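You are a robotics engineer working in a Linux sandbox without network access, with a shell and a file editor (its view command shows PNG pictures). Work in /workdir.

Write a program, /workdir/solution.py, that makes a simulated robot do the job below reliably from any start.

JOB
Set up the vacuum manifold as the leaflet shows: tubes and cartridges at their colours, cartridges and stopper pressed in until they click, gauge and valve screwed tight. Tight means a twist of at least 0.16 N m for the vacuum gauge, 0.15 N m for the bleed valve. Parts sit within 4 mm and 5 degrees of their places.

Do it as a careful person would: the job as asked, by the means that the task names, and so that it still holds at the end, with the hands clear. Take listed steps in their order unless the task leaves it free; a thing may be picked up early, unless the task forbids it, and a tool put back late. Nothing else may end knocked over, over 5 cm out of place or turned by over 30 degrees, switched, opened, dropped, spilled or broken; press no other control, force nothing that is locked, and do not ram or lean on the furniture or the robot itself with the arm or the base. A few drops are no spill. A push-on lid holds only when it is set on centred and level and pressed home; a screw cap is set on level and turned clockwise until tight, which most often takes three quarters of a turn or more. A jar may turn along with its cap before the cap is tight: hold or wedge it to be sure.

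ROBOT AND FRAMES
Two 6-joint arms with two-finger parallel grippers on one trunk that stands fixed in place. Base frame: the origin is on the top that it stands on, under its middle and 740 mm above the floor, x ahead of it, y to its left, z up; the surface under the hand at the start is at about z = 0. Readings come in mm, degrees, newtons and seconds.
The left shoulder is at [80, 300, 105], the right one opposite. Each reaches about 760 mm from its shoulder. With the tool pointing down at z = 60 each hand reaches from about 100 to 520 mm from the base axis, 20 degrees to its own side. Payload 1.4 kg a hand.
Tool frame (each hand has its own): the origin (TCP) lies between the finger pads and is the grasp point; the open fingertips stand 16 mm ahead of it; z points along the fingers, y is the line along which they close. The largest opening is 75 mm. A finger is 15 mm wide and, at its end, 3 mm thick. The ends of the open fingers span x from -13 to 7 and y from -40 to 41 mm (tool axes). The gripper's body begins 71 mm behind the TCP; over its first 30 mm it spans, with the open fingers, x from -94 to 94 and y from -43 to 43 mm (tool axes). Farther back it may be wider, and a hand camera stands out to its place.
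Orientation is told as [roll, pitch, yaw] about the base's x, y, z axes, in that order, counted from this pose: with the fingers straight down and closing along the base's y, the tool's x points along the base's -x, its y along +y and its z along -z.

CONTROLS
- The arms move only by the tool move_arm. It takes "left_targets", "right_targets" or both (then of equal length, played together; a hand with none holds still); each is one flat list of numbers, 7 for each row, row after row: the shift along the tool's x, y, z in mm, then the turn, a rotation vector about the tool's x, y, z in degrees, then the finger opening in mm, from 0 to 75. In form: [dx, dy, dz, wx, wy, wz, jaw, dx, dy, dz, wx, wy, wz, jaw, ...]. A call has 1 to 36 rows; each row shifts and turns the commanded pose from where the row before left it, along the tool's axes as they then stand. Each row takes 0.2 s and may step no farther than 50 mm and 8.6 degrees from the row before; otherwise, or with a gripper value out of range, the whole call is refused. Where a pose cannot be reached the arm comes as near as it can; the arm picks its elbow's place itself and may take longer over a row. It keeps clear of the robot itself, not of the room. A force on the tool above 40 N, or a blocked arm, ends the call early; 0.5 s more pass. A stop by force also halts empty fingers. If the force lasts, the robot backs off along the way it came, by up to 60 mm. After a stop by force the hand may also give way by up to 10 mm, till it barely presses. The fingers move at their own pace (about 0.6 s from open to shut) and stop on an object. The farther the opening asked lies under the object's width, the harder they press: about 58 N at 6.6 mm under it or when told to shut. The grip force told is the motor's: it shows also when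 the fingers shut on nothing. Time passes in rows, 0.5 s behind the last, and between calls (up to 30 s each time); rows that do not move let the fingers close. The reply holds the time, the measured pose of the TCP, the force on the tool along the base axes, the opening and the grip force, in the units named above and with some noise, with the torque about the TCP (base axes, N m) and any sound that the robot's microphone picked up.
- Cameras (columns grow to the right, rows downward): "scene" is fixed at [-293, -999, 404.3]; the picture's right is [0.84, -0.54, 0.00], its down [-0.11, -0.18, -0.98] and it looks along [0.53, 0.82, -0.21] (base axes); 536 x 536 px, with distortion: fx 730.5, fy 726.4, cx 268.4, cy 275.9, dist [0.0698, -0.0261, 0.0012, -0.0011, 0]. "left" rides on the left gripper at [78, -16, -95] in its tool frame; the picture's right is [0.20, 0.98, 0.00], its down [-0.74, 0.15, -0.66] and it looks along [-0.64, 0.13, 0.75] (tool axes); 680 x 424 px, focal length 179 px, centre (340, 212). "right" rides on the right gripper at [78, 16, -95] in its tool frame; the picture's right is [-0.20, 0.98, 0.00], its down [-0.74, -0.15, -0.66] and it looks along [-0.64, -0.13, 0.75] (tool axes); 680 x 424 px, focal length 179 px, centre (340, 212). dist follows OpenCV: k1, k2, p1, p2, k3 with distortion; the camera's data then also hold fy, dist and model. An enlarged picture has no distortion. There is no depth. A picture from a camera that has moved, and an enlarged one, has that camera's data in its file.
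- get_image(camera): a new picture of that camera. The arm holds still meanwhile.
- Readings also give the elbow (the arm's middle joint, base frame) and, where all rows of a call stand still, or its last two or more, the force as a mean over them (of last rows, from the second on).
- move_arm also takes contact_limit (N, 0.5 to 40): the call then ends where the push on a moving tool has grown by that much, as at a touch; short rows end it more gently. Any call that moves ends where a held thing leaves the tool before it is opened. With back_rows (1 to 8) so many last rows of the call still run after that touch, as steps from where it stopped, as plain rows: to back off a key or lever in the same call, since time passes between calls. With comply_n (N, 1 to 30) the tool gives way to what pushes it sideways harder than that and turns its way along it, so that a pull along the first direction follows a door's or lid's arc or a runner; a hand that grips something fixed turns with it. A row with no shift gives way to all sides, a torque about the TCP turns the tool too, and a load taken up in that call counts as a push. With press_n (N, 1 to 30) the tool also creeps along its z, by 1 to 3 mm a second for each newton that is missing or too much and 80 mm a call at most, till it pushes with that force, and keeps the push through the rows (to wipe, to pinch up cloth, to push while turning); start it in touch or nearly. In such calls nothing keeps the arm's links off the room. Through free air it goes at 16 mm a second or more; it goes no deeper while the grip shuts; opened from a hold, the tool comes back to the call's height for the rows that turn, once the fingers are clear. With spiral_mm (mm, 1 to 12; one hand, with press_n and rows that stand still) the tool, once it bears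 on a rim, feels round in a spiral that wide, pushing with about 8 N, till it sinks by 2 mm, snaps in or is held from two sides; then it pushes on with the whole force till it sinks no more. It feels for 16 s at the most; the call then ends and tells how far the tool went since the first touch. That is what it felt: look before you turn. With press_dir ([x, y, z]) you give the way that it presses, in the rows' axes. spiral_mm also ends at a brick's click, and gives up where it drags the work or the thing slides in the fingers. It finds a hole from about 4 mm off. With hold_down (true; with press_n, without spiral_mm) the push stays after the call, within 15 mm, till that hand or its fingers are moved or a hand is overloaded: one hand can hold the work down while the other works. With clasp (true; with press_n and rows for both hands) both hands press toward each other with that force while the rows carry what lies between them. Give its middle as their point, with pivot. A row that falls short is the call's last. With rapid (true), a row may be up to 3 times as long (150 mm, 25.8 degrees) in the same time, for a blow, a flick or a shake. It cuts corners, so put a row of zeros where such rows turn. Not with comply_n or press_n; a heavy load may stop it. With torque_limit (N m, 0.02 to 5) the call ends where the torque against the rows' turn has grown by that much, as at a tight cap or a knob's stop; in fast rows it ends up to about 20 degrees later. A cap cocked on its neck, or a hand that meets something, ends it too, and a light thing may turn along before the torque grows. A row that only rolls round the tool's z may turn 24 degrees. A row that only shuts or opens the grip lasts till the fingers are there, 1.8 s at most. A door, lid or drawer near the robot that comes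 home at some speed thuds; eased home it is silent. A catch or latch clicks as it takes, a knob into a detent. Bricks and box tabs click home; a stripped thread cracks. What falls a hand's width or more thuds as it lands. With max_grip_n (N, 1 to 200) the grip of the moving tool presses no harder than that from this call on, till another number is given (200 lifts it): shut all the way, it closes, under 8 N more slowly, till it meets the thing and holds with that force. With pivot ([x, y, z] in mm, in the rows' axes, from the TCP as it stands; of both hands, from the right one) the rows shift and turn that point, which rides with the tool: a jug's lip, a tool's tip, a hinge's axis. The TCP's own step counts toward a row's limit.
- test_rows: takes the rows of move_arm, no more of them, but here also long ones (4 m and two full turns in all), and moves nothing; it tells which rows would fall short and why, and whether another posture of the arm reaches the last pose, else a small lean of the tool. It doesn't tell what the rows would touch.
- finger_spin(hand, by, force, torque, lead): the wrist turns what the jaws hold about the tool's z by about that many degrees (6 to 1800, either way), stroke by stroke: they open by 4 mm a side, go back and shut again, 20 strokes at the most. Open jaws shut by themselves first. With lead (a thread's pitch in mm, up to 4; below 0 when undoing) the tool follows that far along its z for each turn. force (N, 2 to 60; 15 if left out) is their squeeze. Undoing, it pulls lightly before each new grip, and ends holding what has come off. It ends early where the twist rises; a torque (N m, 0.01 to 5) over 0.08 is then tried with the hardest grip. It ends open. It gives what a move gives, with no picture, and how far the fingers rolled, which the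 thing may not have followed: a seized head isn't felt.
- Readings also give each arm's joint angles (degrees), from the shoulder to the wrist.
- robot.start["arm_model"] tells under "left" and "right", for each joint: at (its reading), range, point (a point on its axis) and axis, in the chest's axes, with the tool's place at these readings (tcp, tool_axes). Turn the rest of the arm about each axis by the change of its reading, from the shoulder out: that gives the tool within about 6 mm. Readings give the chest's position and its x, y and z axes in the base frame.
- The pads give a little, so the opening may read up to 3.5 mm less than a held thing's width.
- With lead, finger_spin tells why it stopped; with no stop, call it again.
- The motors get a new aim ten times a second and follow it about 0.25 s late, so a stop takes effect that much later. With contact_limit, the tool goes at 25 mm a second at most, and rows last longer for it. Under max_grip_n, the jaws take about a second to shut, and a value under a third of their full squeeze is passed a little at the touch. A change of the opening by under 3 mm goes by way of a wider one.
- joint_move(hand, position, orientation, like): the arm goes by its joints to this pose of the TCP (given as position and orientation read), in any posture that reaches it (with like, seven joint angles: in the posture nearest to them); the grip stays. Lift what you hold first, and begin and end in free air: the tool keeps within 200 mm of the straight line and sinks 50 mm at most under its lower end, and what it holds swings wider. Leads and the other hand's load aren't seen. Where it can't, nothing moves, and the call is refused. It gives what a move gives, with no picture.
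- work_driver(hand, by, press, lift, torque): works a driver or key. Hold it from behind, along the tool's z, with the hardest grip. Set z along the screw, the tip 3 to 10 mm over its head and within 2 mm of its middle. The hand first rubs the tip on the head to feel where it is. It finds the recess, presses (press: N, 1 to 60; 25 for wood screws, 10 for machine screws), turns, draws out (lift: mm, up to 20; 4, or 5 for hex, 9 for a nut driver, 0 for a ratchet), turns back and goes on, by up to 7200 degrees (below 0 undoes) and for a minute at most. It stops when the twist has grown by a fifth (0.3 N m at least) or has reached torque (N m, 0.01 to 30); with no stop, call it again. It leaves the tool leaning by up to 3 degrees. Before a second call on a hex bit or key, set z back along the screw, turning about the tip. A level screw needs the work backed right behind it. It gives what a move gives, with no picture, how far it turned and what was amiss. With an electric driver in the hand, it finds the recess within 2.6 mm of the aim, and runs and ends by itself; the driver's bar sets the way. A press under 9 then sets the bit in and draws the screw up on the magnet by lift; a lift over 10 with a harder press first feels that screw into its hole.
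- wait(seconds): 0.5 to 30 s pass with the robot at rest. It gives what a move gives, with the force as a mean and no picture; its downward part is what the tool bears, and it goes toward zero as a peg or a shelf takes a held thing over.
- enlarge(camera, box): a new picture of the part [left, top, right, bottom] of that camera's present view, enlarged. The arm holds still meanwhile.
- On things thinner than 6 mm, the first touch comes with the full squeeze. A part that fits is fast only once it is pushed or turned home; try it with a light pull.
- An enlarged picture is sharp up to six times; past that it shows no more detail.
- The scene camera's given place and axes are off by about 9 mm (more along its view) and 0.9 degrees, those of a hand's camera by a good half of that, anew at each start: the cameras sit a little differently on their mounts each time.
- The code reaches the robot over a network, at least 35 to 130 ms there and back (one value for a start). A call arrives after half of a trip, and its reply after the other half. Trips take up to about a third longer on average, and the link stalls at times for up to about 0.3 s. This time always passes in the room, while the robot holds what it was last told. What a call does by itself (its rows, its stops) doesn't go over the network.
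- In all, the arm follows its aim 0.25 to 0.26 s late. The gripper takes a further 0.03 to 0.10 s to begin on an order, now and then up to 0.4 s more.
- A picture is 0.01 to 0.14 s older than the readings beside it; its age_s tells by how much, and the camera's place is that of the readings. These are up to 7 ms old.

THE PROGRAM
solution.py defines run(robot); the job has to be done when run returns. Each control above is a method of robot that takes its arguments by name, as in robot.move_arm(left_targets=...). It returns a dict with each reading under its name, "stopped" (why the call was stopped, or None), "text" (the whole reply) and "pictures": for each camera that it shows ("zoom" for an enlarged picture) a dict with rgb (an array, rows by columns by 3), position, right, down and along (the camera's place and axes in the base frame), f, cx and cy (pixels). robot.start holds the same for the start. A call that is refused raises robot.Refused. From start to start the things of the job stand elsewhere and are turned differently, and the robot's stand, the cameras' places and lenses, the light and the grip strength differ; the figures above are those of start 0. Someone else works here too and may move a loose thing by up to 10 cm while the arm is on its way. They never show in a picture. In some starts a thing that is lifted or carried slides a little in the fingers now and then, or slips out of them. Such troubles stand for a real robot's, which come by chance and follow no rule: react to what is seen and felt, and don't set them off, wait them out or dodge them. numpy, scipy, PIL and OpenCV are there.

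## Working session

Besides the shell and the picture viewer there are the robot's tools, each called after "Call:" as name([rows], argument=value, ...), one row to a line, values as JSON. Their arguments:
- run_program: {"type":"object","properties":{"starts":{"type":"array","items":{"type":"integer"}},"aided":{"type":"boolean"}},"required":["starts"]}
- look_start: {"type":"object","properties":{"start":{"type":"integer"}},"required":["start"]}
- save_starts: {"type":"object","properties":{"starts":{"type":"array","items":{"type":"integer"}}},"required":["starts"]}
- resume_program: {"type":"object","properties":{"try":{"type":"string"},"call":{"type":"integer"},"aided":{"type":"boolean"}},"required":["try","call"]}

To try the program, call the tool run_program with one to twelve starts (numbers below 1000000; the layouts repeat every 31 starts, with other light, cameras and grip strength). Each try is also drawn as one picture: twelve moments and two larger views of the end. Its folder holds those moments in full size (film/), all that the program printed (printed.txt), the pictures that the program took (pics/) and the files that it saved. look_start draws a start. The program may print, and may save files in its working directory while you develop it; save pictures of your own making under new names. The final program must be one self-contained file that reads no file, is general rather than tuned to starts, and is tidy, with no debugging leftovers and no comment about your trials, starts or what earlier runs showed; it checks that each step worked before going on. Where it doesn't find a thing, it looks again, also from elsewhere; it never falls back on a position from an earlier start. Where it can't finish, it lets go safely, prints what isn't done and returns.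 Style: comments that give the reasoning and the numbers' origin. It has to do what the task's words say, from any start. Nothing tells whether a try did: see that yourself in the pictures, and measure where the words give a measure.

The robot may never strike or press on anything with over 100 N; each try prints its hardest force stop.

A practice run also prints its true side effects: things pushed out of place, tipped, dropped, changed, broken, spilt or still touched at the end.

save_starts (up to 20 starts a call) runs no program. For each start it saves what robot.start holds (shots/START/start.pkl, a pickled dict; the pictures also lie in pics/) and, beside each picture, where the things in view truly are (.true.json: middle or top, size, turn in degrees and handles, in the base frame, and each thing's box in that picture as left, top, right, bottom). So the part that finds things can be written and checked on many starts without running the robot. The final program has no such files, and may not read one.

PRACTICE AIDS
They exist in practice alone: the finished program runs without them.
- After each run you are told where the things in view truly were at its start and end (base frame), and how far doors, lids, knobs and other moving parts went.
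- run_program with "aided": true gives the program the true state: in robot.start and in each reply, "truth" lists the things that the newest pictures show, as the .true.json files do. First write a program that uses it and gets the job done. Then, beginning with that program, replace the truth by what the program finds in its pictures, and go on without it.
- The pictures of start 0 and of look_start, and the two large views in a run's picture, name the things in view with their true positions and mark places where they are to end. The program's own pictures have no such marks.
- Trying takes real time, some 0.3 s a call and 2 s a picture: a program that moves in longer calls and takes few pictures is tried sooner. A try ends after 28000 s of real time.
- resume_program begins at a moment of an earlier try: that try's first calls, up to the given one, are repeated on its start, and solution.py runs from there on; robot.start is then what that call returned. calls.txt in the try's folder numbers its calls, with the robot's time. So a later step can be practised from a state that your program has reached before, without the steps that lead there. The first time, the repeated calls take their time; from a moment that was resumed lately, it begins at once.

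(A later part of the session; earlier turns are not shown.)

```bash
cd /workdir; cat src/g_find.py
```

```text
# ---------------------------------------------------------------------------------------------
# Finding things

LANDMARKS = {"lid": lid_model(), "rack": rack_model(), "stand": stand_model(), "block": block_model(),
             "tank": tank_model()}
# What the job needs besides: (kind, colour) -> model, count.
PARTS = {**{("tube", c): (tube_model(c), 1) for c in COLOURS},
         **{("cartridge", c): (cartridge_model(c), 1) for c in COLOURS},
         ("gauge", None): (gauge_model(), 1), ("valve", None): (valve_model(), 1),
         ("stopcock", None): (stopcock_model(), 5), ("stopper", None): (stopper_model(), 1)}
# Postures from which a hand looks over the table: drawn in and high, the wrist turned to one side
# or the other so that the camera looks down. Those turned farthest toward a wall come last.
LOOKOUTS = {1: [(-17, -25, 86, 82, 58, 104), (6, -17, 76, 79, 152, -102), (41, -30, 107, 83, 141, -106),
                (30, -20, 92, 82, 54, 95), (-45, -36, 95, 82, 57, 106), (-30, -22, 92, 81, 140, -104),
                (-75, -25, 102, 80, 56, 104)],
            -1: [(-3, -10, 89, 82, 51, 80), (20, -26, 100, 82, 141, -104), (46, -29, 115, 82, 131, -108),
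                 (30, -20, 92, 82, 54, 95), (-25, -22, 92, 81, 140, -104), (-56, -23, 96, 83, 56, 107)]}
TILES = [(0, 0, 360, 224), (320, 0, 680, 224), (0, 200, 360, 424), (320, 200, 680, 424)]


def bounds(model, pose):
    points = np.vstack(model.pieces)
    return put(pose, corners(points.min(0), points.max(0)))


def poses_from_marks(model, shot):
    """Upright poses at which most of the model's row of marks meets patches of their paint."""
    spots = np.array([spot for spot, _ in model.marks], float)
    paints = [[paint] if paint else COLOURS for _, paint in model.marks]
    patches = {}
    for paint in {p for options in paints for p in options}:
        uv, area = shot.blobs(paint, 3)
        points = shot.on_plane(uv, spots[0, 2])
        size = area * (put(inv(shot.cam), points)[:, 2] / shot.f) ** 2
        keep = (size < (70 if paint == "black" else 700)) & (norm(points - shot.cam[:3, 3], axis=1) < 900)
        patches[paint] = points[keep & ~shot.sample(shot.robot, uv)][:80]
    found = [np.vstack([patches[p] for p in options]) for options in paints]
    poses = []
    for i, j in itertools.permutations(range(len(spots)), 2):
        span = spots[j, 0] - spots[i, 0]
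        if span > 60:
            ratio = norm(found[j] - found[i][:, None], axis=2) / span
            for a, b in np.argwhere(abs(ratio - 1) < 0.09):
                a, b = found[i][a], found[j][b]
                pose = slide((a + b) / 2) @ turn(Z, heading(b - a)) @ slide(-(spots[i] + spots[j]) / 2)
                misses = vec(*[norm(f - p, axis=1).min(initial=99) for f, p in zip(found, put(pose, spots))])
                if (misses < 9).sum() >= 4:
                    poses.append((np.minimum(misses, 12).sum(), pose))
    distinct = []
    for _, pose in sorted(poses, key=lambda p: p[0]):
        if all(max(distance(pose, other)) > 15 for other in distinct):
            distinct.append(pose)
    return distinct[:4]


def fit_landmark(model, shot, pose, slack):
    """Fit of a large thing that may be slack mm from where it is expected."""
    scale = shot.f / norm(pose[:3, 3] - shot.cam[:3, 3])
    spread = sigmas(12, 12, 12, 2, 2, 3)
    starts = [pose]
    if slack > 3:
        towards = unit(shot.cam[:3, 3] - pose[:3, 3])
        guesses = [slide(towards * d * slack) @ pose @ turn(Z, a) for d in (0, -0.6, 0.6) for a in (0, -2.5, 2.5)]
        starts = [p for _, p in sorted((shifted(model, shot, g, slack * scale, 3) for g in guesses),
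                                       key=lambda t: -t[0])[:3]]
    fit = max((refine(model, [shot], start, start, spread) for start in starts), key=lambda f: f.good)
    if model.contour and fit.count:  # a faint contour is about three times less sure than a sharp edge
        fit.information = fit.information / 9
    return fit


def rest_axes(model, pose):
    """Frame at a lying part's middle, with x along it and z up."""
    middle, axis = put(pose, (0, 0, model.length / 2)), pose[:3, 2]
    return slide(middle) @ turn(Z, heading(axis) if abs(axis[2]) < 0.9 else 0)


def fit_part(model, shot, guesses, slack, loose=1.0):
    """Best fit among the guesses of a slim part at rest, with the share of its paints that show."""
    scale = shot.f / put(inv(shot.cam), guesses[0][:3, 3])[2]
    tries = sorted((shifted(model, shot, g, slack * scale) + (g,) for g in guesses), key=lambda t: -t[0])
    fits = []
    for _, start, guess in tries[:3]:
        middle, eye = put(start, (0, 0, model.length / 2)), shot.cam[:3, 3]
        rise = put(guess, (0, 0, model.length / 2))[2] - middle[2]
        standing = abs(guess[2, 2]) > 0.9
        if not standing or eye[2] - middle[2] > 0.6 * norm(eye - middle):  # back to its height, along the sight line
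            start = slide((eye - middle) * rise / (eye - middle)[2]) @ start
        spread = sigmas(5, 5, 0.7, 0.7, 0.7, 10) if standing else sigmas(5, 5, 0.7 * loose, 5, 0.7 * loose, 8)
        fit = refine(model, [shot], start, start, spread, rest_axes(model, start), (10, 8, 6, 4, 3, 2, 2))
        fit.paint = float(paint_score(model, shot, fit.pose)) if model.paints else 1.0
        fits.append(fit)
    return max(fits, key=lambda f: f.good + 0.5 * f.paint)


def convincing(fit):
    return fit.count > 30 and fit.good > 0.55 and fit.paint > 0.5 and fit.good + 0.5 * fit.paint > 1.03


class Finder:
    """Keeps the room's things up to date from the hands' pictures."""

    def __init__(self, arms, room, calibration):
        self.arms, self.room, self.calibration = arms, room, calibration
        self.overview = []  # the wide pictures of the last survey

    # Large things

    def register(self, thing, z):
        thing.landmark = self.calibration.landmark(thing.pose, z)
        thing.pose = self.calibration.places[thing.landmark]

    def recalibrate(self, shots=()):
        """Solves anew. Whatever stands in a landmark moves along with it."""
        errors = self.calibration.solve()
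        for thing in self.room.things:
            if thing.landmark is not None:
                self.relocate(thing, self.calibration.places[thing.landmark])
        for shot in shots:
            shot.cam = self.calibration.camera(shot.side, shot.q, shot.read)
        return errors

    def relocate(self, thing, pose):
        motion, thing.pose = pose @ inv(thing.pose), pose
        for other in self.room.things:
            if other.seat is thing and other.landmark is None:
                self.relocate(other, motion @ other.pose)

    def screen(self, shot, *subjects):
        """Lets all things but the subjects hide what is behind them in a picture."""
        back, middle = inv(shot.cam), vec(0, 0, 0)
        for thing in self.room.things:
            uv = shot.project(bounds(thing.model, thing.pose))
            if thing not in subjects and (uv.max(0) > 0).all() and (uv.min(0) < shot.size).all():
                shot.screens += [planes @ inv(back @ thing.pose) for planes in thing.model.solids
                                 if (planes @ (*put(inv(back @ thing.pose), middle), 1)).max() > 2]
        return shot

    def in_view(self, arm, points):
        """The share of the points that the hand's camera has in view, past its own fingers."""
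        uv, ahead = arm.pixels(points)
        screens = [hull(piece) for piece in hand_pieces(arm.width)]
        return (ahead & (uv > 0).all(1) & (uv < (680, 424)).all(1)
                & ~hidden(put(inv(arm.tool), points), arm.eye[:3, 3], screens, -1.0)).mean()

    def sight(self, arm, thing, slack):
        """Fits a large thing in a new picture. Returns the picture and the fit, or None."""
        shot = self.screen(arm.zoom(bounds(thing.model, thing.pose), slack + 4), thing)
        fit = fit_landmark(thing.model, shot, thing.pose, slack)
        self.show(thing.name, thing.model, shot, fit)  #dbg
        enough = fit.count > 0.25 * sum(map(len, thing.model.points))
        return (shot, fit) if enough and fit.good > (0.6 if thing.kind in ("stand", "tank") else 0.75) else None

    def spot_landmarks(self, arm, shots):
        """Looks for the large things that are still missing, and measures the known ones in view."""
        for kind, model in LANDMARKS.items():
            thing = self.room.one(kind)
            if thing is not None:
                near = norm(thing.pose[:2, 3] - arm.tool[:2, 3]) < 560
                seen = near and self.in_view(arm, put(thing.pose, np.vstack(model.points)[::9])) > 0.55
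                sightings = sum(s[0] == arm.side for s in self.calibration.sightings)
                seen = seen and self.sight(arm, thing, 28 if sightings < 3 else 14)
                if seen:
                    self.calibration.add(seen[0], thing.landmark, seen[1])
                    self.recalibrate(shots)
            elif kind != "tank":
                rough = [fit_landmark(model, shot, pose, 10) for shot in shots for pose in poses_from_marks(model, shot)]
                for fit in sorted((f for f in rough if f.good > 0.6), key=lambda f: -f.good)[:2]:
                    thing = Thing(kind, model, fit.pose)
                    seen = self.sight(arm, thing, 4)
                    if seen and seen[1].pose[2, 2] > 0.99 and abs(seen[1].pose[2, 3]) < 28:
                        self.room.things.append(thing)
                        self.register(thing, 0.0)
                        self.calibration.add(seen[0], thing.landmark, seen[1])
                        self.recalibrate(shots)
                        break

    def tank_guesses(self, shots):
        """Places where the pictures agree on a rectangle of faint edges at the height of the tank's rim."""
        step = 2.5
        grid = np.stack(np.meshgrid(np.arange(100, 620, step), np.arange(-500, 900, step), [TANK_TOP],
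                                    indexing="ij"), -1)[:, :, 0]
        points = grid.reshape(-1, 3)
        total, views = np.zeros((2, len(points))), np.zeros(len(points))
        known = [put(t.pose, p) for t in self.room.things for p in t.model.pieces]
        for shot in shots:
            uv = shot.project(points)
            seen = np.flatnonzero(shot.inside(uv, 3) & (put(inv(shot.cam), points)[:, 2] > 20)
                                  & (norm(points - shot.cam[:3, 3], axis=1) < 2.4 * (shot.cam[2, 3] - TANK_TOP)))
            seen = seen[~shot.sample(shot.robot | silhouette(shot, known, 3), uv[seen])]
            maps, (u, v) = shot.edge_maps("rgb", 1, 0.022), np.rint(uv[seen]).astype(int).T
            for k, axis in enumerate((X, Y)):
                along = shot.project(points[seen] + axis) - uv[seen]
                direction = np.rint(np.arctan2(-along[:, 0], along[:, 1]) * 8 / np.pi).astype(int) % 8
                total[k, seen] += maps[direction, v, u]
            views[seen] += 1
            shot.cache.clear()
        evidence = (total / (views + 1)).reshape((2,) + grid.shape[:2]).astype("f")
        # The table shows through the tank.
        floor = self.room.floor[tuple(np.rint((grid[..., :2] - GRID[0, 0]) / CELL).astype(int).T)].T
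        floor = cv2.blur(floor.astype("f"), (80, 32)) > 0.6
        guesses = []
        for yaw in range(-114, -65, 2):
            score = 0
            for k, (a, b) in enumerate((((111, 0, 0), (0, 40, 0)), ((0, 51, 0), (100, 0, 0)))):
                for s in (1, -1):
                    spots = put(turn(Z, yaw), s * vec(*a) + np.linspace(-1, 1, 30)[:, None] * b)
                    kernel = np.zeros((101, 101), "f")
                    np.add.at(kernel, tuple((np.rint(spots[:, :2] / step).astype(int) + 50).T), 1 / 30)
                    score = score + np.sqrt(np.maximum(cv2.filter2D(evidence[k], -1, kernel,
                                                                    borderType=cv2.BORDER_CONSTANT), 0))
            guesses.append(((score * floor).max(), upright(*points[(score * floor).argmax(), :2], 0, yaw)))
        return [pose for _, pose in sorted(guesses, key=lambda g: -g[0])]

    def find_tank(self):
        model, tried = LANDMARKS["tank"], []
        for guess in self.tank_guesses(self.overview):
            if len(tried) == 3 or any(distance(guess, other)[0] < 15 for other in tried):
                continue
            tried.append(guess)
            arm, shots = min(self.arms, key=lambda a: abs(guess[1, 3] - arm_base(a.side)[1])), []
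            for _ in range(3):
                self.look_at(arm, put(guess, np.vstack(model.points)[::16]), 300, [s.cam[:3, 3] for s in shots])
                shots.append(self.screen(arm.zoom(bounds(model, guess), 10)))
                self.spot_landmarks(arm, shots[:0])
            self.recalibrate(shots)
            fit = refine(model, shots, guess, guess, sigmas(6, 6, 0.5, 0.1, 0.1, 3), reaches=(12, 9, 6, 4, 3, 2, 2))
            fits = [fit_landmark(model, shot, fit.pose, 0) for shot in shots]
            for shot, single in zip(shots, fits):  #dbg
                self.show("tank", model, shot, single)  #dbg
            if np.median([f.good for f in fits]) > 0.65:
                tank = Thing("tank", model, fit.pose)
                self.room.things.append(tank)
                self.register(tank, 0.0)
                for shot, single in zip(shots, fits):
                    self.calibration.add(shot, tank.landmark, single)
                self.recalibrate()
                return

    # Looking around

    def look_at(self, arm, points, reach, avoid=(), along=-Z):
        """Takes the camera to about reach mm from the points, with them in view, away from earlier places."""
        middle = points.mean(0)
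        r = arm.random.uniform(-1, 1, (6, 4000))
        rays = unit(np.c_[r[0], r[1], -0.45 - 0.6 * abs(r[2])])
        aims = unit(np.c_[1.0 * r[3], -0.68 + 0.33 * r[4], np.ones(4000)])  # above the fingers in the picture
        spins = Rotation.from_rotvec(rays * np.pi * r[5, :, None]) * Rotation.from_rotvec(
            unit(np.cross(aims, rays)) * np.radians(angle_between(aims, rays))[:, None])
        ranges = reach * arm.random.uniform(0.8, 2.2, 4000)
        cameras = frame(spins.as_matrix(), middle - rays * ranges[:, None])
        q = inverse(arm.side, cameras @ inv(arm.eye))
        score = -ranges / reach - angle_between(rays, along) / 35 - norm((q - arm.q) * JOINT_REACH, axis=1) / 2000
        for place in avoid:
            score += np.minimum(angle_between(place - middle, -rays), 35) / 25
        tools, order = cameras @ inv(arm.eye), np.flatnonzero(margin(q) > 6)
        order = order[arm.lowest(tools[order], arm.width, arm.load) > OVERHEAD + 12]
        order = order[np.argsort(-score[order])][:150]
        if len(order):
            order = order[arm.clearance(tools[order], arm.width, arm.load) > ROOMY + 5]
        screens = [hull(put(inv(arm.eye), piece)) for piece in hand_pieces(arm.width)]
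        solids = [planes @ inv(t.pose) for t in self.room.things if t.landmark is not None for planes in t.model.solids]
        for k in order[:40]:
            local = put(inv(cameras[k]), points)
            seen = (abs(local[:, :2]) < local[:, 2:] * (1.8, 1.12)).all(1) & ~hidden(local, np.zeros(3), screens, -3.0)
            score[k] += 5 * (seen & ~hidden(points, cameras[k, :3, 3], solids, 2.0)).mean()
        for k in sorted(order[:40], key=lambda k: -score[k])[:3]:
            try:
                return arm.travel(q[k])
            except Trouble:
                continue
        raise Trouble("no place to look from")

    def survey(self):
        """Looks over the whole table with both hands. Returns the enlarged pictures."""
        self.overview, tiles = [], []
        for turn_number in range(max(map(len, LOOKOUTS.values()))):
            for arm in self.arms:
                for q in LOOKOUTS[arm.side][turn_number:turn_number + 1]:
                    q = vec(*q)
                    if arm.held is not None or arm.clearance(forward(arm.side, q[None]), 0)[0] < ROOMY:
                        continue
                    arm.jaw = 0.0
                    try:
                        arm.travel(q)
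                    except Trouble:
                        continue
                    wide = arm.picture()
                    wide.robot = arm.robot_mask(wide)
                    bare = wide.mask("table") & ~wide.robot
                    shots = [arm.picture(box) for box in TILES if bare[box[1]:box[3], box[0]:box[2]].mean() > 0.06]
                    for shot in shots:
                        shot.robot = arm.robot_mask(shot)
                    self.spot_landmarks(arm, [wide] + shots)
                    self.overview.append(wide)
                    tiles += shots
                    for shot in shots:
                        shot.cache.clear()
            if turn_number >= 1 and self.calibration.sightings:
                self.recalibrate(self.overview + tiles)
                self.room.chart(self.overview)
        return tiles

    # Small things

    def missing(self):
        return [key for key, (_, count) in PARTS.items() if len(self.room.of_kind(*key)) < count]

    def holes(self, kind):
        """Where parts of a kind can stand before they are used: (fixture, pose, depth)."""
        stand, block = self.room.one("stand"), self.room.one("block")
        if kind in ("tube", "cartridge"):
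            return [(stand, stand.pose @ slide(x, 24 if kind == "tube" else -24, STAND_FLOOR), STAND_TOP - STAND_FLOOR)
                    for x in STAND_HOLES] if stand else []
        if block is None:
            return []
        if kind in ("gauge", "valve"):
            return [(block, block.pose @ slide(x, y, BLOCK_TOP - 10), 10.0) for x, y in block.model.holes]
        return [(block, block.pose @ slide(x, y, BLOCK_TOP - 19), 19.0) for (x, y, _), _ in block.model.marks]

    def support(self, point):
        """Height of what lies under a point."""
        for kind, top in (("block", BLOCK_TOP), ("stand", STAND_TOP), ("lid", LID_TOP), ("rack", RACK_TOP)):
            for thing in self.room.of_kind(kind):
                if (abs(put(inv(thing.pose), point))[:2] < thing.model.bulk[0][1][:2]).all():
                    return thing.pose[2, 3] + top
        return 0.0

    def seeds(self, shots):
        """Patches like those of the missing parts that no known thing explains: [paint, place, views]."""
        patches = [PARTS[key][0].patch for key in self.missing()]
        known = [put(t.pose, p) for t in self.room.things if t.kind not in ("block", "stand", "tank")
                 for p in t.model.pieces]
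        fixtures = [put(t.pose, t.model.pieces[0]) for t in self.room.things if t.kind in ("block", "stand")]
        seeds = []
        for shot in shots:
            explained, grey = shot.robot | silhouette(shot, known, 3), silhouette(shot, fixtures, 2)
            ground = cv2.blur((shot.mask("table") | grey).astype("f"), (int(shot.f / 6),) * 2)
            for paint in {patch[0] for patch in patches}:
                for uv, area in zip(*shot.blobs(paint, 8, grey if paint in ("black", "white") else None)):
                    place = shot.on_plane(uv, 10 + self.support(shot.on_plane(uv, 32)))
                    local = put(inv(shot.cam), place)
                    size = area * (local[2] / shot.f) ** 2 * local[2] / norm(local)
                    if (any(p == paint and 0.3 < size / usual < 2 for p, _, usual in patches)
                            and not shot.sample(explained, uv) and shot.sample(ground, uv) > 0.35
                            and norm(local) < 2.2 * shot.cam[2, 3] and self.room.open_at(place)):
                        same = [s for s in seeds if s[0] == paint and norm(s[1] - place) < 17]
                        if same:
                            same[0][1] += (place - same[0][1]) / (same[0][2] + 1)
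                            same[0][2] += 1
                        else:
                            seeds.append([paint, place, 1])
            shot.cache.clear()
        return sorted(seeds, key=lambda s: -s[2])

    def identify(self, shot, key, place=None):
        """Seeks a part in a picture: standing in a hole, or lying near the place. Returns it or None."""
        model, found = PARTS[key][0], []
        for fixture, pose, depth in self.holes(key[0]):
            if shot.sees(put(pose, [(0, 0, model.length * 0.7)]), 10)[0] and (
                    paint_score(model, shot, pose) > 0.3 if model.paints else True):
                found.append((fit_part(model, shot, [pose], 4), fixture, depth))
        if place is not None:
            paint, z, _ = model.patch
            uv, area = shot.blobs(paint, 0.15 * (shot.f / 30) ** 2 / 9)
            gaps = norm(shot.on_plane(uv, place[2]) - place, axis=1)
            for k in [k for k in np.argsort(-area) if gaps[k] < 30][:2]:
                guesses = []
                for rest in model.rests:
                    spot = put(rest, (0, 0, z))
                    at = shot.on_plane(uv[k], spot[2] + self.support(shot.on_plane(uv[k], place[2])))
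                    yaws = np.arange(0, 360, 12 if abs(rest[2, 2]) < 0.9 else 360)
                    guesses += list(slide(at) @ turn(Z, yaws) @ slide(-spot) @ rest)
                guesses = np.array(guesses)
                if model.paints:
                    guesses = guesses[np.argsort(-paint_score(model, shot, guesses))[:14]]
                found.append((fit_part(model, shot, guesses, 9, loose=2), None, 0.0))
        for fit, fixture, depth in sorted(found, key=lambda f: -f[0].good - 0.5 * f[0].paint)[:1]:
            self.show(f"{key}", model, shot, fit)  #dbg
            middle = put(fit.pose, (0, 0, model.length / 2))
            if convincing(fit) and all(norm(put(t.pose, (0, 0, model.length / 2)) - middle) > 10
                                       for t in self.room.of_kind(key[0])):
                thing = Thing(key[0], model, fit.pose, key[1])
                thing.seat, thing.depth = fixture, depth
                return thing
        return None

    def inspect(self, place, keys, spread, lying, views=1):
        """Looks closely at a place for the missing parts among keys."""
        free = [a for a in self.arms if a.held is None] or self.arms
        arm, before = min(free, key=lambda a: norm(place - arm_base(a.side))), []
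        points = place + corners((-spread, -spread, 0), (spread, spread, 15))
        for _ in range(views):
            if not set(keys) & set(self.missing()):
                return
            # The bands of standing parts show from the front, not from above.
            ray, along = place - (arm.tool @ arm.eye)[:3, 3], -Z if lying else unit(X - Z)
            if before or self.in_view(arm, points) < 1 or norm(ray) > 340 or angle_between(ray, along) > 30:
                try:
                    self.look_at(arm, points, 220, before, along)
                except Trouble:
                    return
            shot = self.screen(arm.zoom(points, 5))
            before.append(shot.cam[:3, 3])
            for key in keys:
                thing = self.identify(shot, key, place if lying else None) if key in self.missing() else None
                if thing is not None:
                    self.room.things.append(thing)
                    if lying:
                        return

    def find_parts(self, shots, views):
        """Looks into the fixtures' holes, then at each patch that could be a missing part."""
        for kinds, height in ((("tube",), 80), (("cartridge",), 55), (("gauge", "valve"), 30)):
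            holes = [pose[:3, 3] + height * Z for _, pose, _ in self.holes(kinds[0])]
            if holes:
                self.inspect(np.mean(holes, 0), [key for key in PARTS if key[0] in kinds], 100, False,
                             views + (kinds[0] == "tube"))
        self.room.chart(self.overview)
        for paint, place, count in self.seeds(shots):
            keys = [key for key in self.missing() if PARTS[key][0].patch[0] == paint]
            taken = bulk_distance(place[None], np.zeros(1), [b for t in self.room.things if t.kind not in LANDMARKS
                                                             for b in t.bulk()])[0] < 4
            if keys and not taken and min(norm(place - arm_base(a.side)) for a in self.arms) < 740:
                say("seed", paint, place.round(), count)  #dbg
                self.inspect(place, keys[::-1], 60, True, views)

    def find_all(self):
        """Surveys the table until everything is found, each time from more sides."""
        for views in (1, 2, 3):
            tiles = self.survey()
            if self.room.one("tank") is None and self.calibration.sightings:
                self.find_tank()
            self.find_parts(tiles, views)
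            self.recalibrate(self.overview)
            self.room.chart(self.overview)
            if not self.missing() and all(self.room.one(kind) for kind in LANDMARKS):
                return
            print("missing", self.missing(), [k for k in LANDMARKS if not self.room.one(k)])  #dbg
            if views == 1 and DEV.get("once"): return  #dbg

    # Things that are being worked with

    def check(self, arm, thing, slack=6.0):
        """Measures a resting thing anew from where the hand is. Returns whether it is still there."""
        if thing.kind in LANDMARKS:
            seen = self.sight(arm, thing, slack)
            if seen and distance(seen[1].pose, thing.pose)[0] > 4 or seen and thing.landmark is None:
                self.relocate(thing, seen[1].pose)
                self.register(thing, self.calibration.heights[thing.landmark] if thing.landmark is not None
                              else thing.pose[2, 3])
            if seen:
                self.calibration.add(seen[0], thing.landmark, seen[1])
                self.recalibrate()
            return bool(seen)
        shot = self.screen(arm.zoom(bounds(thing.model, thing.pose), slack + 6), thing)
        guesses = [thing.pose]
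        if thing.seat is None and abs(thing.pose[2, 2]) < 0.8:
            axes = rest_axes(thing.model, thing.pose)
            guesses += [axes @ turn(Z, a) @ inv(axes) @ thing.pose for a in (-7, 7)]
        fit = fit_part(thing.model, shot, guesses, slack)
        self.show(thing.name, thing.model, shot, fit)  #dbg
        if convincing(fit):
            say("   moved by", log6(inv(thing.pose) @ fit.pose)[:3])  #dbg
            thing.pose = fit.pose
        return convincing(fit)

    def check_grip(self, arm, point, shot=None):
        """Measures how the held thing sits in the fingers, which hold it at the point. Returns whether it is there."""
        thing, tool = arm.held, arm.tool
        large = thing.kind in LANDMARKS
        shot = shot or self.screen(arm.zoom(bounds(thing.model, tool @ arm.grip), 8), thing)
        # The pads fix it along y; it can slide along them and swing between them.
        axes, best = tool @ slide(point), None
        spread = sigmas(2, 0.5, 1.5, 1, 6, 4 if large else 1.5)
        for swings, slips in (((0,), (0,)), ((0, -5, 5, -10, 10, -18, 18, -28, 28), (0, -3, 3, -7, -12))):
            guesses = [axes @ turn(Y, a) @ inv(axes) @ tool @ arm.grip @ slide(0, 0, d) for a in swings for d in slips]
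            for _, start in sorted((shifted(thing.model, shot, g, 10) for g in guesses), key=lambda t: -t[0])[:3]:
                start = slide(axes[:3, 1] * (axes[:3, 1] @ (axes[:3, 3] - put(start @ inv(arm.grip), point)))) @ start
                fit = refine(thing.model, [shot], start, start, spread, axes, (12, 9, 6, 4, 3, 2, 2))
                best = fit if best is None or fit.good > best.good else best
            if best.good > 0.7:
                break
        self.show("held " + thing.name, thing.model, shot, best)  #dbg
        if best.count > 25 and best.good > 0.5:
            change = log6(slide(-point) @ inv(tool) @ best.pose @ inv(arm.grip) @ slide(point))  #dbg
            say("   grip changed", change[:3], np.degrees(change[3:]))  #dbg
            arm.grip, thing.pose = inv(tool) @ best.pose, best.pose
        return best.count > 25 and best.good > 0.5
```

```bash
cd /workdir; cat src/h_plan.py src/j_job.py src/y_dev.py src/z_dev.py dev/build.py dev/off.py dev/dry.py dev/ed.py
```

```text
# ---------------------------------------------------------------------------------------------
# Choosing grips, and places to set a thing down where no single grip serves both ends

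STANDOFF = 40.0  # the fingers come and go along their own axis from so far
LIFT = 14.0  # a thing is lifted so far clear of where it rested
ANY_SPIN = np.arange(0, 360, 10)


class Grip:
    """A way to hold a thing: its pose in the tool frame.

    The fingers close on the point at; slant is the angle between them and the thing's downward
    axis, positive with its tip on the camera's side. The point lies ahead of the TCP by ahead or,
    for a thing that lies on the table, so that the fingertips pass its axis by bite.
    """

    def __init__(self, at, width, slant, cost, spin=0, ahead=None, bite=None, gap=4.5):
        if bite is not None:
            sine, cosine = abs(math.sin(math.radians(slant))), abs(math.cos(math.radians(slant)))
            ahead = (16 * sine + 6 * cosine - bite) / sine
        self.point = vec(1, 0, ahead)
        self.pose = slide(self.point) @ turn(Y, slant + 180) @ turn(Z, spin) @ slide(-vec(*at))
        self.width, self.opening, self.slant, self.cost = width, min(75.0, width + 2 * gap), slant, cost


def grips_for(kind):
    """Steep grips cost least, since with them the camera looks down on the work."""
    def standing(z, width, slants, ahead=6, cost=0.0, spin=0):
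        return [Grip((0, 0, z), width, a, cost + abs(a) / 40, spin, ahead) for a in slants]

    def lying(z, width, height):
        return [Grip((0, 0, z), width, a, 1.0, bite=min(height - 1.8, 10))
                for a in (62, 68, 75, 83, 92, 103, 115, 127, 138, -42, -50, -60, -70, -80, -92, -105, -117)]

    steep = np.arange(-30, 53, 7.5)
    if kind == "rack":
        return [Grip((0, 14, 90), 17.3, a, abs(a) / 40, spin, ahead=4, gap=8)
                for a in (-15, 0, 10, 20, 30, 40, 50) for spin in range(0, 360, 15)]
    if kind == "lid":  # across its fin or, less firmly, by the fin's ends
        return [Grip((0, 15, 31), 50.6 if spin % 180 else 13, a, abs(a) / 40 + (spin % 180 > 0), spin, ahead=6, gap=9)
                for a in steep for spin in (0, 90, 180, 270)]
    if kind == "tube":
        return standing(90, 15.8, steep, 8) + lying(84, 15.8, 8)
    if kind == "cartridge":  # by its flange, or by the barrel with the fingers clear of the flange
        return standing(75, 20.8, steep, 8) + lying(38, 15.5, 8.5)
    if kind == "stopcock":  # by the ends of its cross barrel
        return standing(33, 22, steep, 8) + lying(30, 22, 6.5)
    if kind == "stopper":
        return standing(32, 14.8, steep, 8) + lying(30, 14.8, 7.4)
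    if kind == "valve":
        return standing(34, 25.8, steep) + lying(33.5, 25.8, 12.9)
    return standing(42, 42, steep) + lying(42, 42, 21) + standing(42, 42, range(128, 233, 13), 9, -3)


GRIPS = {kind: grips_for(kind) for kind in ("rack", "lid", "tube", "cartridge", "stopcock", "stopper", "valve", "gauge")}
SQUEEZE = {"tube": 20, "cartridge": 30}  # N; all else takes the full squeeze


class Place:
    """Where a thing rests or could rest: in a seat, so deep. It may as well be spun about its axis by any of spins."""

    def __init__(self, pose, seat=None, depth=0.0, spins=(0,), cost=0.0, steepest=999):
        self.pose, self.seat, self.depth, self.cost, self.steepest = pose, seat, depth, cost, steepest
        self.spins = np.array(spins)

    def poses(self):
        return self.pose @ turn(Z, self.spins)


def resting(thing, pose, seat=None, depth=0.0, cost=0.0):
    """The place with the spins that make no difference to a grip. A stopcock rolls into line between the pads."""
    spins = {"rack": (0,), "lid": (0,), "stopcock": (0, 180)}.get(thing.kind, ANY_SPIN)
    if thing.kind not in LANDMARKS and abs(pose[2, 2]) < 0.8:  # counted from straight above
        pose = pose @ turn(Z, heading(pose[2, :2]))
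        spins = np.add.outer((0, 180), (0, -8, 8, -16, 16, -25, 25)).ravel()
    return Place(pose, seat, depth, spins, cost)


def stages(tools, depth):
    """The poses that the hand goes through at a place: at it, drawn back, lifted."""
    return np.stack([tools, tools @ slide(0, 0, -STANDOFF), slide(0, 0, depth + LIFT) @ tools,
                     tools @ slide(0, 0, -STANDOFF / 2), slide(0, 0, (depth + LIFT) / 2) @ tools])


def rate(arm, thing, place, grips, careful=True):
    """Cost of each grip at a place, with each spin; infinite where the arm cannot take it."""
    tools = place.poses() @ inv(np.array([g.pose for g in grips]))[:, None]
    costs = np.full(tools.shape[:2], np.inf)
    allowed = vec(*[abs(g.slant) <= place.steepest for g in grips])[:, None] * (tools[..., 2, 2] < 0.1) > 0
    if allowed.any():
        spare = margin(inverse(arm.side, stages(tools[allowed], place.depth)[:3 if careful else 1])).min(0)
        costs[allowed] = np.where(spare > 3, np.maximum(16 - spare, 0) / 8, np.inf) + 4 * tools[allowed][:, 2, 1] ** 2
    for opening in {g.opening for g in grips} if careful else ():
        some = np.isfinite(costs) & (vec(*[g.opening for g in grips]) == opening)[:, None]
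        costs[some] += np.where(arm.lowest(tools[some], opening) > 0.3, 0, np.inf)
        some &= np.isfinite(costs)
        if some.any():
            gaps = arm.clearance(stages(tools[some], place.depth).reshape(-1, 4, 4), opening,
                                 ignore=(thing,), alone=True).reshape(5, -1).min(0)
            costs[some] += np.where(gaps > 1.2, np.maximum(8 - gaps, 0) ** 2 / 12, np.inf)
    # Held at a flat angle over a hole, a thing would have the camera below the hole's rim.
    flat = [max(min(abs(g.slant), 95) - 62, 0) ** 2 / 80 * (place.seat is not None) for g in grips]
    return costs + place.cost + (vec(*[g.cost / 2 for g in grips]) + flat)[:, None]


def stopovers(thing, room, holes, random):
    """Free holes, and places on the bare table with room around them."""
    places = [resting(thing, pose, seat, depth) for seat, pose, depth in holes
              if all(t is thing or norm(t.pose[:3, 3] - pose[:3, 3]) > 12 for t in room.things)]
    rests = [EYE] if thing.kind in LANDMARKS else [slide(-thing.model.length / 2, 0, 0) @ thing.model.rests[0]]
    spots = np.c_[random.uniform((90, -450), (520, 850), (2500, 2)), np.zeros(2500)]
    spots[:800] = (thing.pose[:3, 3] + random.normal(size=(800, 3)) * 40) * (1, 1, 0)
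    poses = slide(spots) @ turn(Z, random.uniform(0, 360, len(spots))) @ rests[0]
    points = shell(thing.model)
    points = points[put(rests[0], points)[:, 2] < 25][::2]
    world = (put(poses, points) * (1, 1, 0) + 9 * Z).reshape(-1, 3)
    gaps = room.distance(world, np.zeros(len(world)), (thing,), TRUNK + FEET, table=False).reshape(len(poses), -1).min(1)
    roomy = np.flatnonzero(gaps > (9 if thing.kind in LANDMARKS else 22))
    # A round part may roll once it is laid down, so a hole is better for it.
    return places + [resting(thing, poses[k], cost=1.5 + max(0, 20 - gaps[k]) / 10 + 3 * (thing.kind == "tube"))
                     for k in random.permutation(roomy)[:200]]


def plan(arms, thing, goals, find_stopovers):
    """The cheapest chain of carries to one of the goals. Returns (cost, arm, grip, tool pose, next place)."""
    grips = GRIPS[thing.kind]
    places = [resting(thing, thing.pose, thing.seat, thing.depth)] + goals

    def rated(place, careful):
        return np.concatenate([rate(arm, thing, place, grips, careful) for arm in arms])

    tables = [rated(place, True) for place in places]
    costs, checked = np.array([t.min(1) for t in tables]), set(range(len(places)))
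    ends = slice(1, len(places))
    if (costs[0] + costs[ends]).min() > 6.5 and np.isfinite(costs[0]).any():
        places += find_stopovers()
        costs = np.array([*costs, *(rated(place, False).min(1) for place in places[len(costs):])])
    while True:
        # Backward from the goals: what the rest costs with each grip in hand, then from each place.
        rest, nexts = np.full(len(places), np.inf), []
        rest[ends] = 0
        for _ in range(3):
            onward = (costs + rest[:, None]).min(0)
            grip = (costs + onward).argmin(1)
            nexts.insert(0, (grip, (costs + rest[:, None]).argmin(0)[grip]))
            total = (costs + onward).min(1)
            rest = total + 3.0  # each further carry is a further chance to fail
            rest[ends] = 0
        if not np.isfinite(total[0]):
            raise Trouble(f"no grip takes the {thing.name} to its place")
        chain = [0]
        for _, place in nexts:
            if not 0 < chain[-1] < ends.stop:
                chain.append(place[chain[-1]])
        if set(chain) <= checked:
            break
        for k in set(chain) - checked:
            costs[k] = rated(places[k], True).min(1)
            checked.add(k)
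    first = nexts[0][0][0]
    grip = grips[first % len(grips)]
    say("plan", thing.name, round(total[0], 1), "hops", len(chain) - 1, arms[first // len(grips)].name, "slant", grip.slant, "w", grip.width)  #dbg
    return (total[0], arms[first // len(grips)], grip,
            places[0].poses()[tables[0][first].argmin()] @ inv(grip.pose), places[chain[1]])
# ---------------------------------------------------------------------------------------------
# The job

class Job:
    def __init__(self, robot):
        self.robot, self.room, self.calibration = robot, Room(), Calibration()
        self.arms = [Arm(robot, name, self.room, self.calibration) for name in ("left", "right")]
        self.arms[0].other, self.arms[1].other = self.arms[1], self.arms[0]
        self.finder = Finder(self.arms, self.room, self.calibration)

    def prepare(self):
        """Draws the arms in, measures the cameras on their mounts and finds everything."""
        for arm in self.arms:
            arm.jaw = 75.0
            arm.travel(PARK)
            for change in (0, 25, -25):
                if change:
                    arm.travel(PARK + (0, 0, 0, -12, change, change))
                if arm.find_fingers():
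                    break
        self.finder.find_all()
        self.choose_asides()

    def choose_asides(self):
        """Each arm waits swung outward, as far as the walls leave it room."""
        for arm in self.arms:
            options = PARK + np.outer((-65, -50, -35, -20, 0), (1, 0, 0, 0, 0, 0))
            gaps = arm.clearance(forward(arm.side, options), 75)
            arm.aside = options[np.minimum(gaps, ROOMY + 10).argmax()]

    def make_way(self, arm):
        """Has the other arm stand aside."""
        if abs(arm.other.posture - arm.other.aside).max() > 5:
            arm.other.travel(arm.other.aside)

    # Where things belong

    def goals(self, thing):
        one = self.room.one
        if thing.kind in ("rack", "lid"):  # the tank stands across the robot's view, its -y to the front
            z, depth = (TANK_FLOOR, TANK_TOP - TANK_FLOOR) if thing.kind == "rack" else (TANK_TOP - LID_LIP, LID_LIP)
            return [Place(one("tank").pose @ slide(0, 0, z), one("tank"), depth)]
        if thing.kind == "tube":
            # Where the fingers cannot go down into the tank, the tube slides the last bit through the rack.
            pose = one("rack").pose @ slide(PORTS[COLOURS.index(thing.colour)], PORT_Y, RACK_FLOOR)
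            return [Place(pose @ slide(0, 0, up), one("rack"), TANK_TOP - TANK_FLOOR - RACK_FLOOR - 8 - up, ANY_SPIN, up / 6)
                    for up in (1.5, 8, 16, 26)]
        lid = one("lid")
        if thing.kind in ("gauge", "valve"):
            x, y = GAUGE_HOLE if thing.kind == "gauge" else VALVE_HOLE
            return [Place(lid.pose @ slide(x, y, LID_TOP - 4), lid, 4.0, ANY_SPIN)]
        if thing.kind == "cartridge":
            x = PORTS[COLOURS.index(thing.colour)]
            return [Place(lid.pose @ slide(x, PORT_Y, LID_TOP + 30 - 8), lid, 8.0, ANY_SPIN)]
        ports = [lid.pose @ slide(x, PORT_Y, LID_TOP - 19) for x in (PORTS[5:] if thing.kind == "stopper" else PORTS[:5])]
        return [Place(pose, lid, 19.0, ANY_SPIN) for pose in ports
                if all(not t.done or norm(t.pose[:3, 3] - pose[:3, 3]) > 10 for t in self.room.of_kind(thing.kind))]

    def plan(self, thing):
        holes = [] if thing.kind in LANDMARKS else self.finder.holes(thing.kind)
        return plan(self.arms, thing, self.goals(thing), lambda: stopovers(thing, self.room, holes, self.arms[0].random))

    # Taking and leaving

    def pick(self, arm, thing, grip, tool):
        """Takes a thing up. Returns whether it is in the hand."""
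        wanted = inv(thing.pose) @ tool
        self.make_way(arm)
        arm.jaw = grip.opening
        arm.travel(tool @ slide(0, 0, -STANDOFF))
        if not self.finder.check(arm, thing):
            raise Trouble(f"the {thing.name} is not where it was")
        tools = resting(thing, thing.pose).poses() @ inv(grip.pose)
        tool = tools[distance(tools, tool)[1].argmin()]
        tool = slide(0, 0, max(0, 1.2 - arm.lowest(tool, grip.opening))) @ tool
        arm.line(tool @ slide(0, 0, -STANDOFF + 8))
        arm.line(tool @ slide(0, 0, -12))
        arm.settle(tool @ slide(0, 0, -12), 0.7)
        arm.line(tool, 6.0)
        arm.settle(tool, 0.7, 2)
        say("   at grasp", log6(inv(tool) @ arm.tool)[:3], "F", arm.force)  #dbg
        arm.jaws(0, max_grip_n=SQUEEZE.get(thing.kind, 200))
        say("   closed", arm.width, "of", grip.width, "F", arm.force, "grip", DEV["last"][arm.name + "_grasp_force"])  #dbg
        if not grip.width - 4.5 < arm.width < grip.width + 2:
            self.leave(arm, grip.opening)
            return False
        arm.held, arm.grip, arm.point = thing, inv(tool) @ tools[distance(tools, tool)[1].argmin()] @ grip.pose, grip.point
        depth, thing.seat, thing.depth, thing.landmark = thing.depth, None, 0.0, None
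        arm.line(slide(0, 0, depth + LIFT) @ tool, 10.0)
        self.finder.check_grip(arm, arm.point)
        return True

    def leave(self, arm, opening):
        """Lets go and draws the fingers back."""
        arm.held = None
        arm.jaws(opening)
        arm.line(arm.tool @ slide(0, 0, -STANDOFF))

    def bring(self, arm, grip, place):
        """Takes the held thing to just above a place and lines it up. Returns the thing's pose there."""
        thing = arm.held
        actual = Grip((0, 0, 0), grip.width, grip.slant, 0)
        actual.pose, actual.opening = arm.grip, grip.opening
        costs = rate(arm, thing, place, [actual])[0]
        if not np.isfinite(costs.min()):
            costs = rate(arm, thing, place, [grip])[0]
        pose, seat = place.poses()[costs.argmin()], place.seat
        above = slide(0, 0, place.depth + LIFT)
        arm.travel(above @ pose @ inv(arm.grip))
        if seat is not None:
            relative = inv(seat.pose) @ pose
            say("   seat seen", self.finder.check(arm, seat, 3))  #dbg
            pose = seat.pose @ relative
        self.finder.check_grip(arm, arm.point)
        return pose
import pickle, time, os, sys
np.set_printoptions(precision=1, suppress=True, linewidth=200)
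DEV = {"n": 0, "calls": 0, "t0": time.process_time(), "shots": [], "verbose": False}


def say(*a):
    with open("say.txt", "a") as f:
        print(f"[{DEV['calls']}]", *a, file=f)


def _log(self, shot, picture):
    DEV["n"] += 1
    shot.number = DEV["n"]
    os.makedirs("log", exist_ok=True)
    meta = {k: v for k, v in picture.items() if k != "rgb"}
    pickle.dump(dict(meta=meta, side=shot.side, q=shot.q, cam=shot.cam, gains=shot.gains, screens=shot.screens, eye=self.eye, tool=self.tool,
                     width=self.width, other=self.other.q, png=cv2.imencode(".png", picture["rgb"])[1]), open(f"log/{shot.number:04d}.pkl", "wb"))


def _note(self, reply, options):
    DEV["last"] = reply
    if reply["stopped"] or DEV["verbose"] or "reach" in reply["text"]:
        keep = [l for l in reply["text"].split("\n") if not l.startswith(("left_", "right_", "chest", "time"))]
        say(f"   [{reply['time']:.0f}s {self.name} {options}] F", self.force, "w", self.width, " | ".join(keep)[:400])


def _show(self, name, model, shot, fit):
    im = np.ascontiguousarray(shot.rgb[..., ::-1])
    points, uv, normals = outline(model, shot, fit.pose)
    if len(points):
        e, g = snap(shot.layer(model.layer), uv, normals, 2)
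        for p, a, b in zip(uv, e, g):
            cv2.circle(im, tuple((p * 16).round().astype(int).tolist()), 14, (0, 255, 0) if abs(a) < 1 and b > model.faint else (0, 0, 255), -1, cv2.LINE_AA, 4)
    text = f"{shot.number} {name} g{fit.good:.2f} n{fit.count} p{getattr(fit, 'paint', 0):.2f}"
    cv2.putText(im, text, (4, 20), 0, .7, (0, 255, 255), 2)
    os.makedirs("fit", exist_ok=True)
    cv2.imwrite(f"fit/{shot.number:04d}_{''.join(c for c in name if c.isalnum())}.jpg", im)
    say("  fit", text, fit.pose[:3, 3])


Arm.log, Arm.note, Finder.show = _log, _note, _show


class Counted:
    def __init__(self, robot):
        self.robot, self.start, self.Refused = robot, robot.start, robot.Refused

    def __getattr__(self, name):
        def call(**kw):
            DEV["calls"] += 1
            return getattr(self.robot, name)(**kw)
        return call


def dump(job, name):
    robots = [a.robot for a in job.arms]
    for a in job.arms:
        a.robot = None
    for s in job.finder.overview:
        s.cache.clear()
    import copyreg, io
    class P(pickle.Pickler):
        def reducer_override(self, o):
            if type(o).__name__ in CLASSES and not isinstance(o, type):
                return (str, (type(o).__name__,), None) if False else (_blank, (type(o).__name__,), o.__dict__)
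            return NotImplemented
        def persistent_id(self, o):
            return "blank" if o is _blank else MODELS.get(id(o))
    with open(f"{name}.pkl", "wb") as f:
        P(f).dump((job, DEV["calls"], DEV["n"]))
    for a, r in zip(job.arms, robots):
        a.robot = r
    print(f"CHECKPOINT {name} call {DEV['calls']} cpu {time.process_time() - DEV['t0']:.0f}")


def _blank(name):
    return object.__new__(globals()[name])


CLASSES = ("Job", "Arm", "Finder", "Room", "Thing", "Calibration", "Shot", "Fit", "Model")
MODELS = {**{id(m): f"L{k}" for k, m in LANDMARKS.items()}, **{id(m): f"P{k}" for k, (m, _) in PARTS.items()}}


def load(path):
    table = {"blank": _blank, **{f"L{k}": m for k, m in LANDMARKS.items()}, **{f"P{k}": m for k, (m, _) in PARTS.items()}}
    class U(pickle.Unpickler):
        def persistent_load(self, key):
            return table[key]
    return U(open(path, "rb")).load()
def run(robot):
    job = Job(Counted(robot))
    DEV["once"] = True
    try:
        job.prepare()
    finally:
        for t in job.room.things[:0]:
            c = put(t.pose, (0, 0, getattr(t.model, "length", 0) / 2))
            print("THING", t.name, c, "yaw", round(heading(t.pose[:3, 0]), 1), "axis", t.pose[:3, 2].round(2).tolist())
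        for s in ():
            x = job.calibration.terms[s]
            print("TERMS", x[:6], x[6:10].round(2).tolist(), x[10:13], np.degrees(x[13:15]).round(2).tolist(), x[15:18], np.degrees(x[18:]))
        if job.calibration.sightings:
            print("ERR", job.calibration.solve())
        dump(job, "found")
import glob,sys,re
final='final' in sys.argv
out=[]
for f in sorted(glob.glob('/workdir/src/[a-z]_*.py')):
    if final and f.endswith('_dev.py'):continue
    t=open(f).read()
    if final:t=''.join(l for l in t.splitlines(True) if '#dbg' not in l)
    out.append(t.strip('\n')+'\n')
s='\n\n'.join(out)
open('/workdir/dev/sol.py','w').write(s)
if final or 'run' in sys.argv:open('/workdir/solution.py','w').write(s)
import sys; sys.path.insert(0,'/workdir/dev')
import sol
from sol import *
from mont import mont
import pickle,glob
def getshot(run,n,job=None):
    d=pickle.load(open(f'{run}/log/{n:04d}.pkl','rb'))
    p=dict(d['meta']); p['rgb']=cv2.imdecode(d['png'],1)
    s=Shot(p,d['gains']); s.side,s.q,s.cam,s.screens,s.number=d['side'],d['q'],d['cam'],list(d['screens']),n
    s.d=d
    if job is not None: s.cam=job.calibration.camera(s.side,s.q,s.read)
    return s
def hmap(job,path,extra=None):
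    r=job.room
    im=cv2.applyColorMap(np.clip(r.heights*255/200,0,255).astype('u1'),cv2.COLORMAP_JET)
    im[(r.heights==0)&~r.floor]=(40,40,40); im[(r.heights==0)&r.floor]=(200,200,200)
    k=4
    im=cv2.resize(im,None,fx=k,fy=k,interpolation=cv2.INTER_NEAREST)
    def px(p): return (int((p[1]-GRID[0,0,1])/CELL*k),int((p[0]-GRID[0,0,0])/CELL*k))
    for t in r.things:
        for pc in t.model.pieces:
            pts=np.array([px(p) for p in put(t.pose,pc)],'i'); cv2.polylines(im,[cv2.convexHull(pts)],True,(0,120,0),1)
    for p in extra or []: cv2.circle(im,px(p),4,(255,0,255),-1)
    im=np.ascontiguousarray(im[::-1,::-1]); cv2.imwrite(path,im)
import sys; sys.path.insert(0,'/workdir/dev')
from off import *
import os,time; os.chdir('/tmp/w')
sol.say=lambda *a: None
def diag(job,t):
    pl=resting(t,t.pose,t.seat,t.depth); out=[]
    for arm in job.arms:
        for g in GRIPS[t.kind]:
            tools=pl.poses()@inv(g.pose); st=stages(tools,pl.depth)
            m=margin(inverse(arm.side,st)).min(0); low=arm.lowest(tools,g.opening)
            gap=arm.clearance(st.reshape(-1,4,4),g.opening,ignore=(t,),alone=True).reshape(5,-1)
            for k in range(len(m)):
                if low[k]>-6: out.append((min((m[k]-3)/2,gap[:,k].min()-1.2,low[k]-.3),arm.name,g.slant,int(pl.spins[k]),round(float(m[k])),gap[:3,k].round().tolist(),round(float(low[k]),1)))
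    for o in sorted(out,key=lambda o:-o[0])[:3]: print('      ',o[1:])
def dry(run):
    job=load(run+'/found.pkl')[0]
    for a in job.arms: a.aside=PARK
    if job.room.one('tank') is None: return
    job.choose_asides(); print(run,[a.aside[0] for a in job.arms])
    for kinds in (('rack',),('tube',),('lid',),('gauge','valve'),('stopcock','stopper'),('cartridge',)):
        for t in [t for t in job.room.things if t.kind in kinds]:
            for hop in range(3):
                t0=time.time()
                try: cost,arm,grip,tool,place=job.plan(t)
                except Trouble as e:
                    print('FAIL',t.name,t.pose[:3,3],t.pose[:3,2].round(2).tolist()); diag(job,t); place=job.goals(t)[0]; cost=None
                if cost is None or cost>6: print(f'{time.time()-t0:.1f}s',cost and round(cost,1),t.name,arm.name,grip.slant,t.pose[:3,3].round(),'->',place.pose[:3,3].round())
                t.pose,t.seat,t.depth=place.pose,place.seat,place.depth
                if place.seat is not None and place.seat.kind in('tank','rack','lid'): t.done=True;break
for r in sys.argv[1:]: dry('/workdir/runs/'+r)
import re
def sub(path,a,b,count=1):
    t=open(path).read()
    assert t.count(a)>=1,(path,a[:60])
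    assert count!=1 or t.count(a)==1,('multi',path,a[:60])
    open(path,'w').write(t.replace(a,b))
```

```bash
cd /workdir; ls start0/pics pics shots tmp /tmp/w 2>/dev/null | head -120; cat runs/013_start10/printed.txt; tail -5 runs/013_start10/calls.txt; ls runs/013_start10
```

```text
/tmp/w:
fit
say.txt

pics:

shots:
0
1
10
11
12
13
14
15
16
17
18
19
2
3
4
5
6
7
8
9

start0/pics:
000_left.json
000_left.png
000_right.json
000_right.png
000_scene.json
000_scene.png

tmp:
a.png
b.png
c.png
cal_008_start0.pkl
cal_008_start10.pkl
cal_008_start41.pkl
kin0.py
lay.py
lid_top.png
m0.png
m12.png
m18.png
m6.png
mont.py
x10.npy
ERR [1.9 1.6 2.7 3.3 2.7 1.5 3.1 2.7 2.1 3.1 1.4 1.1 2.3 3.3 1.6 2.8 3.6 3.5 1.8]
CHECKPOINT found call 129 cpu 22
125 167.9 s enlarge
126 175.4 s move_arm
127 175.5 s enlarge
128 180.7 s move_arm
129 180.8 s enlarge
calls.txt
film
film.png
fit
found.pkl
log
pics
printed.txt
say.txt
solution.py
```

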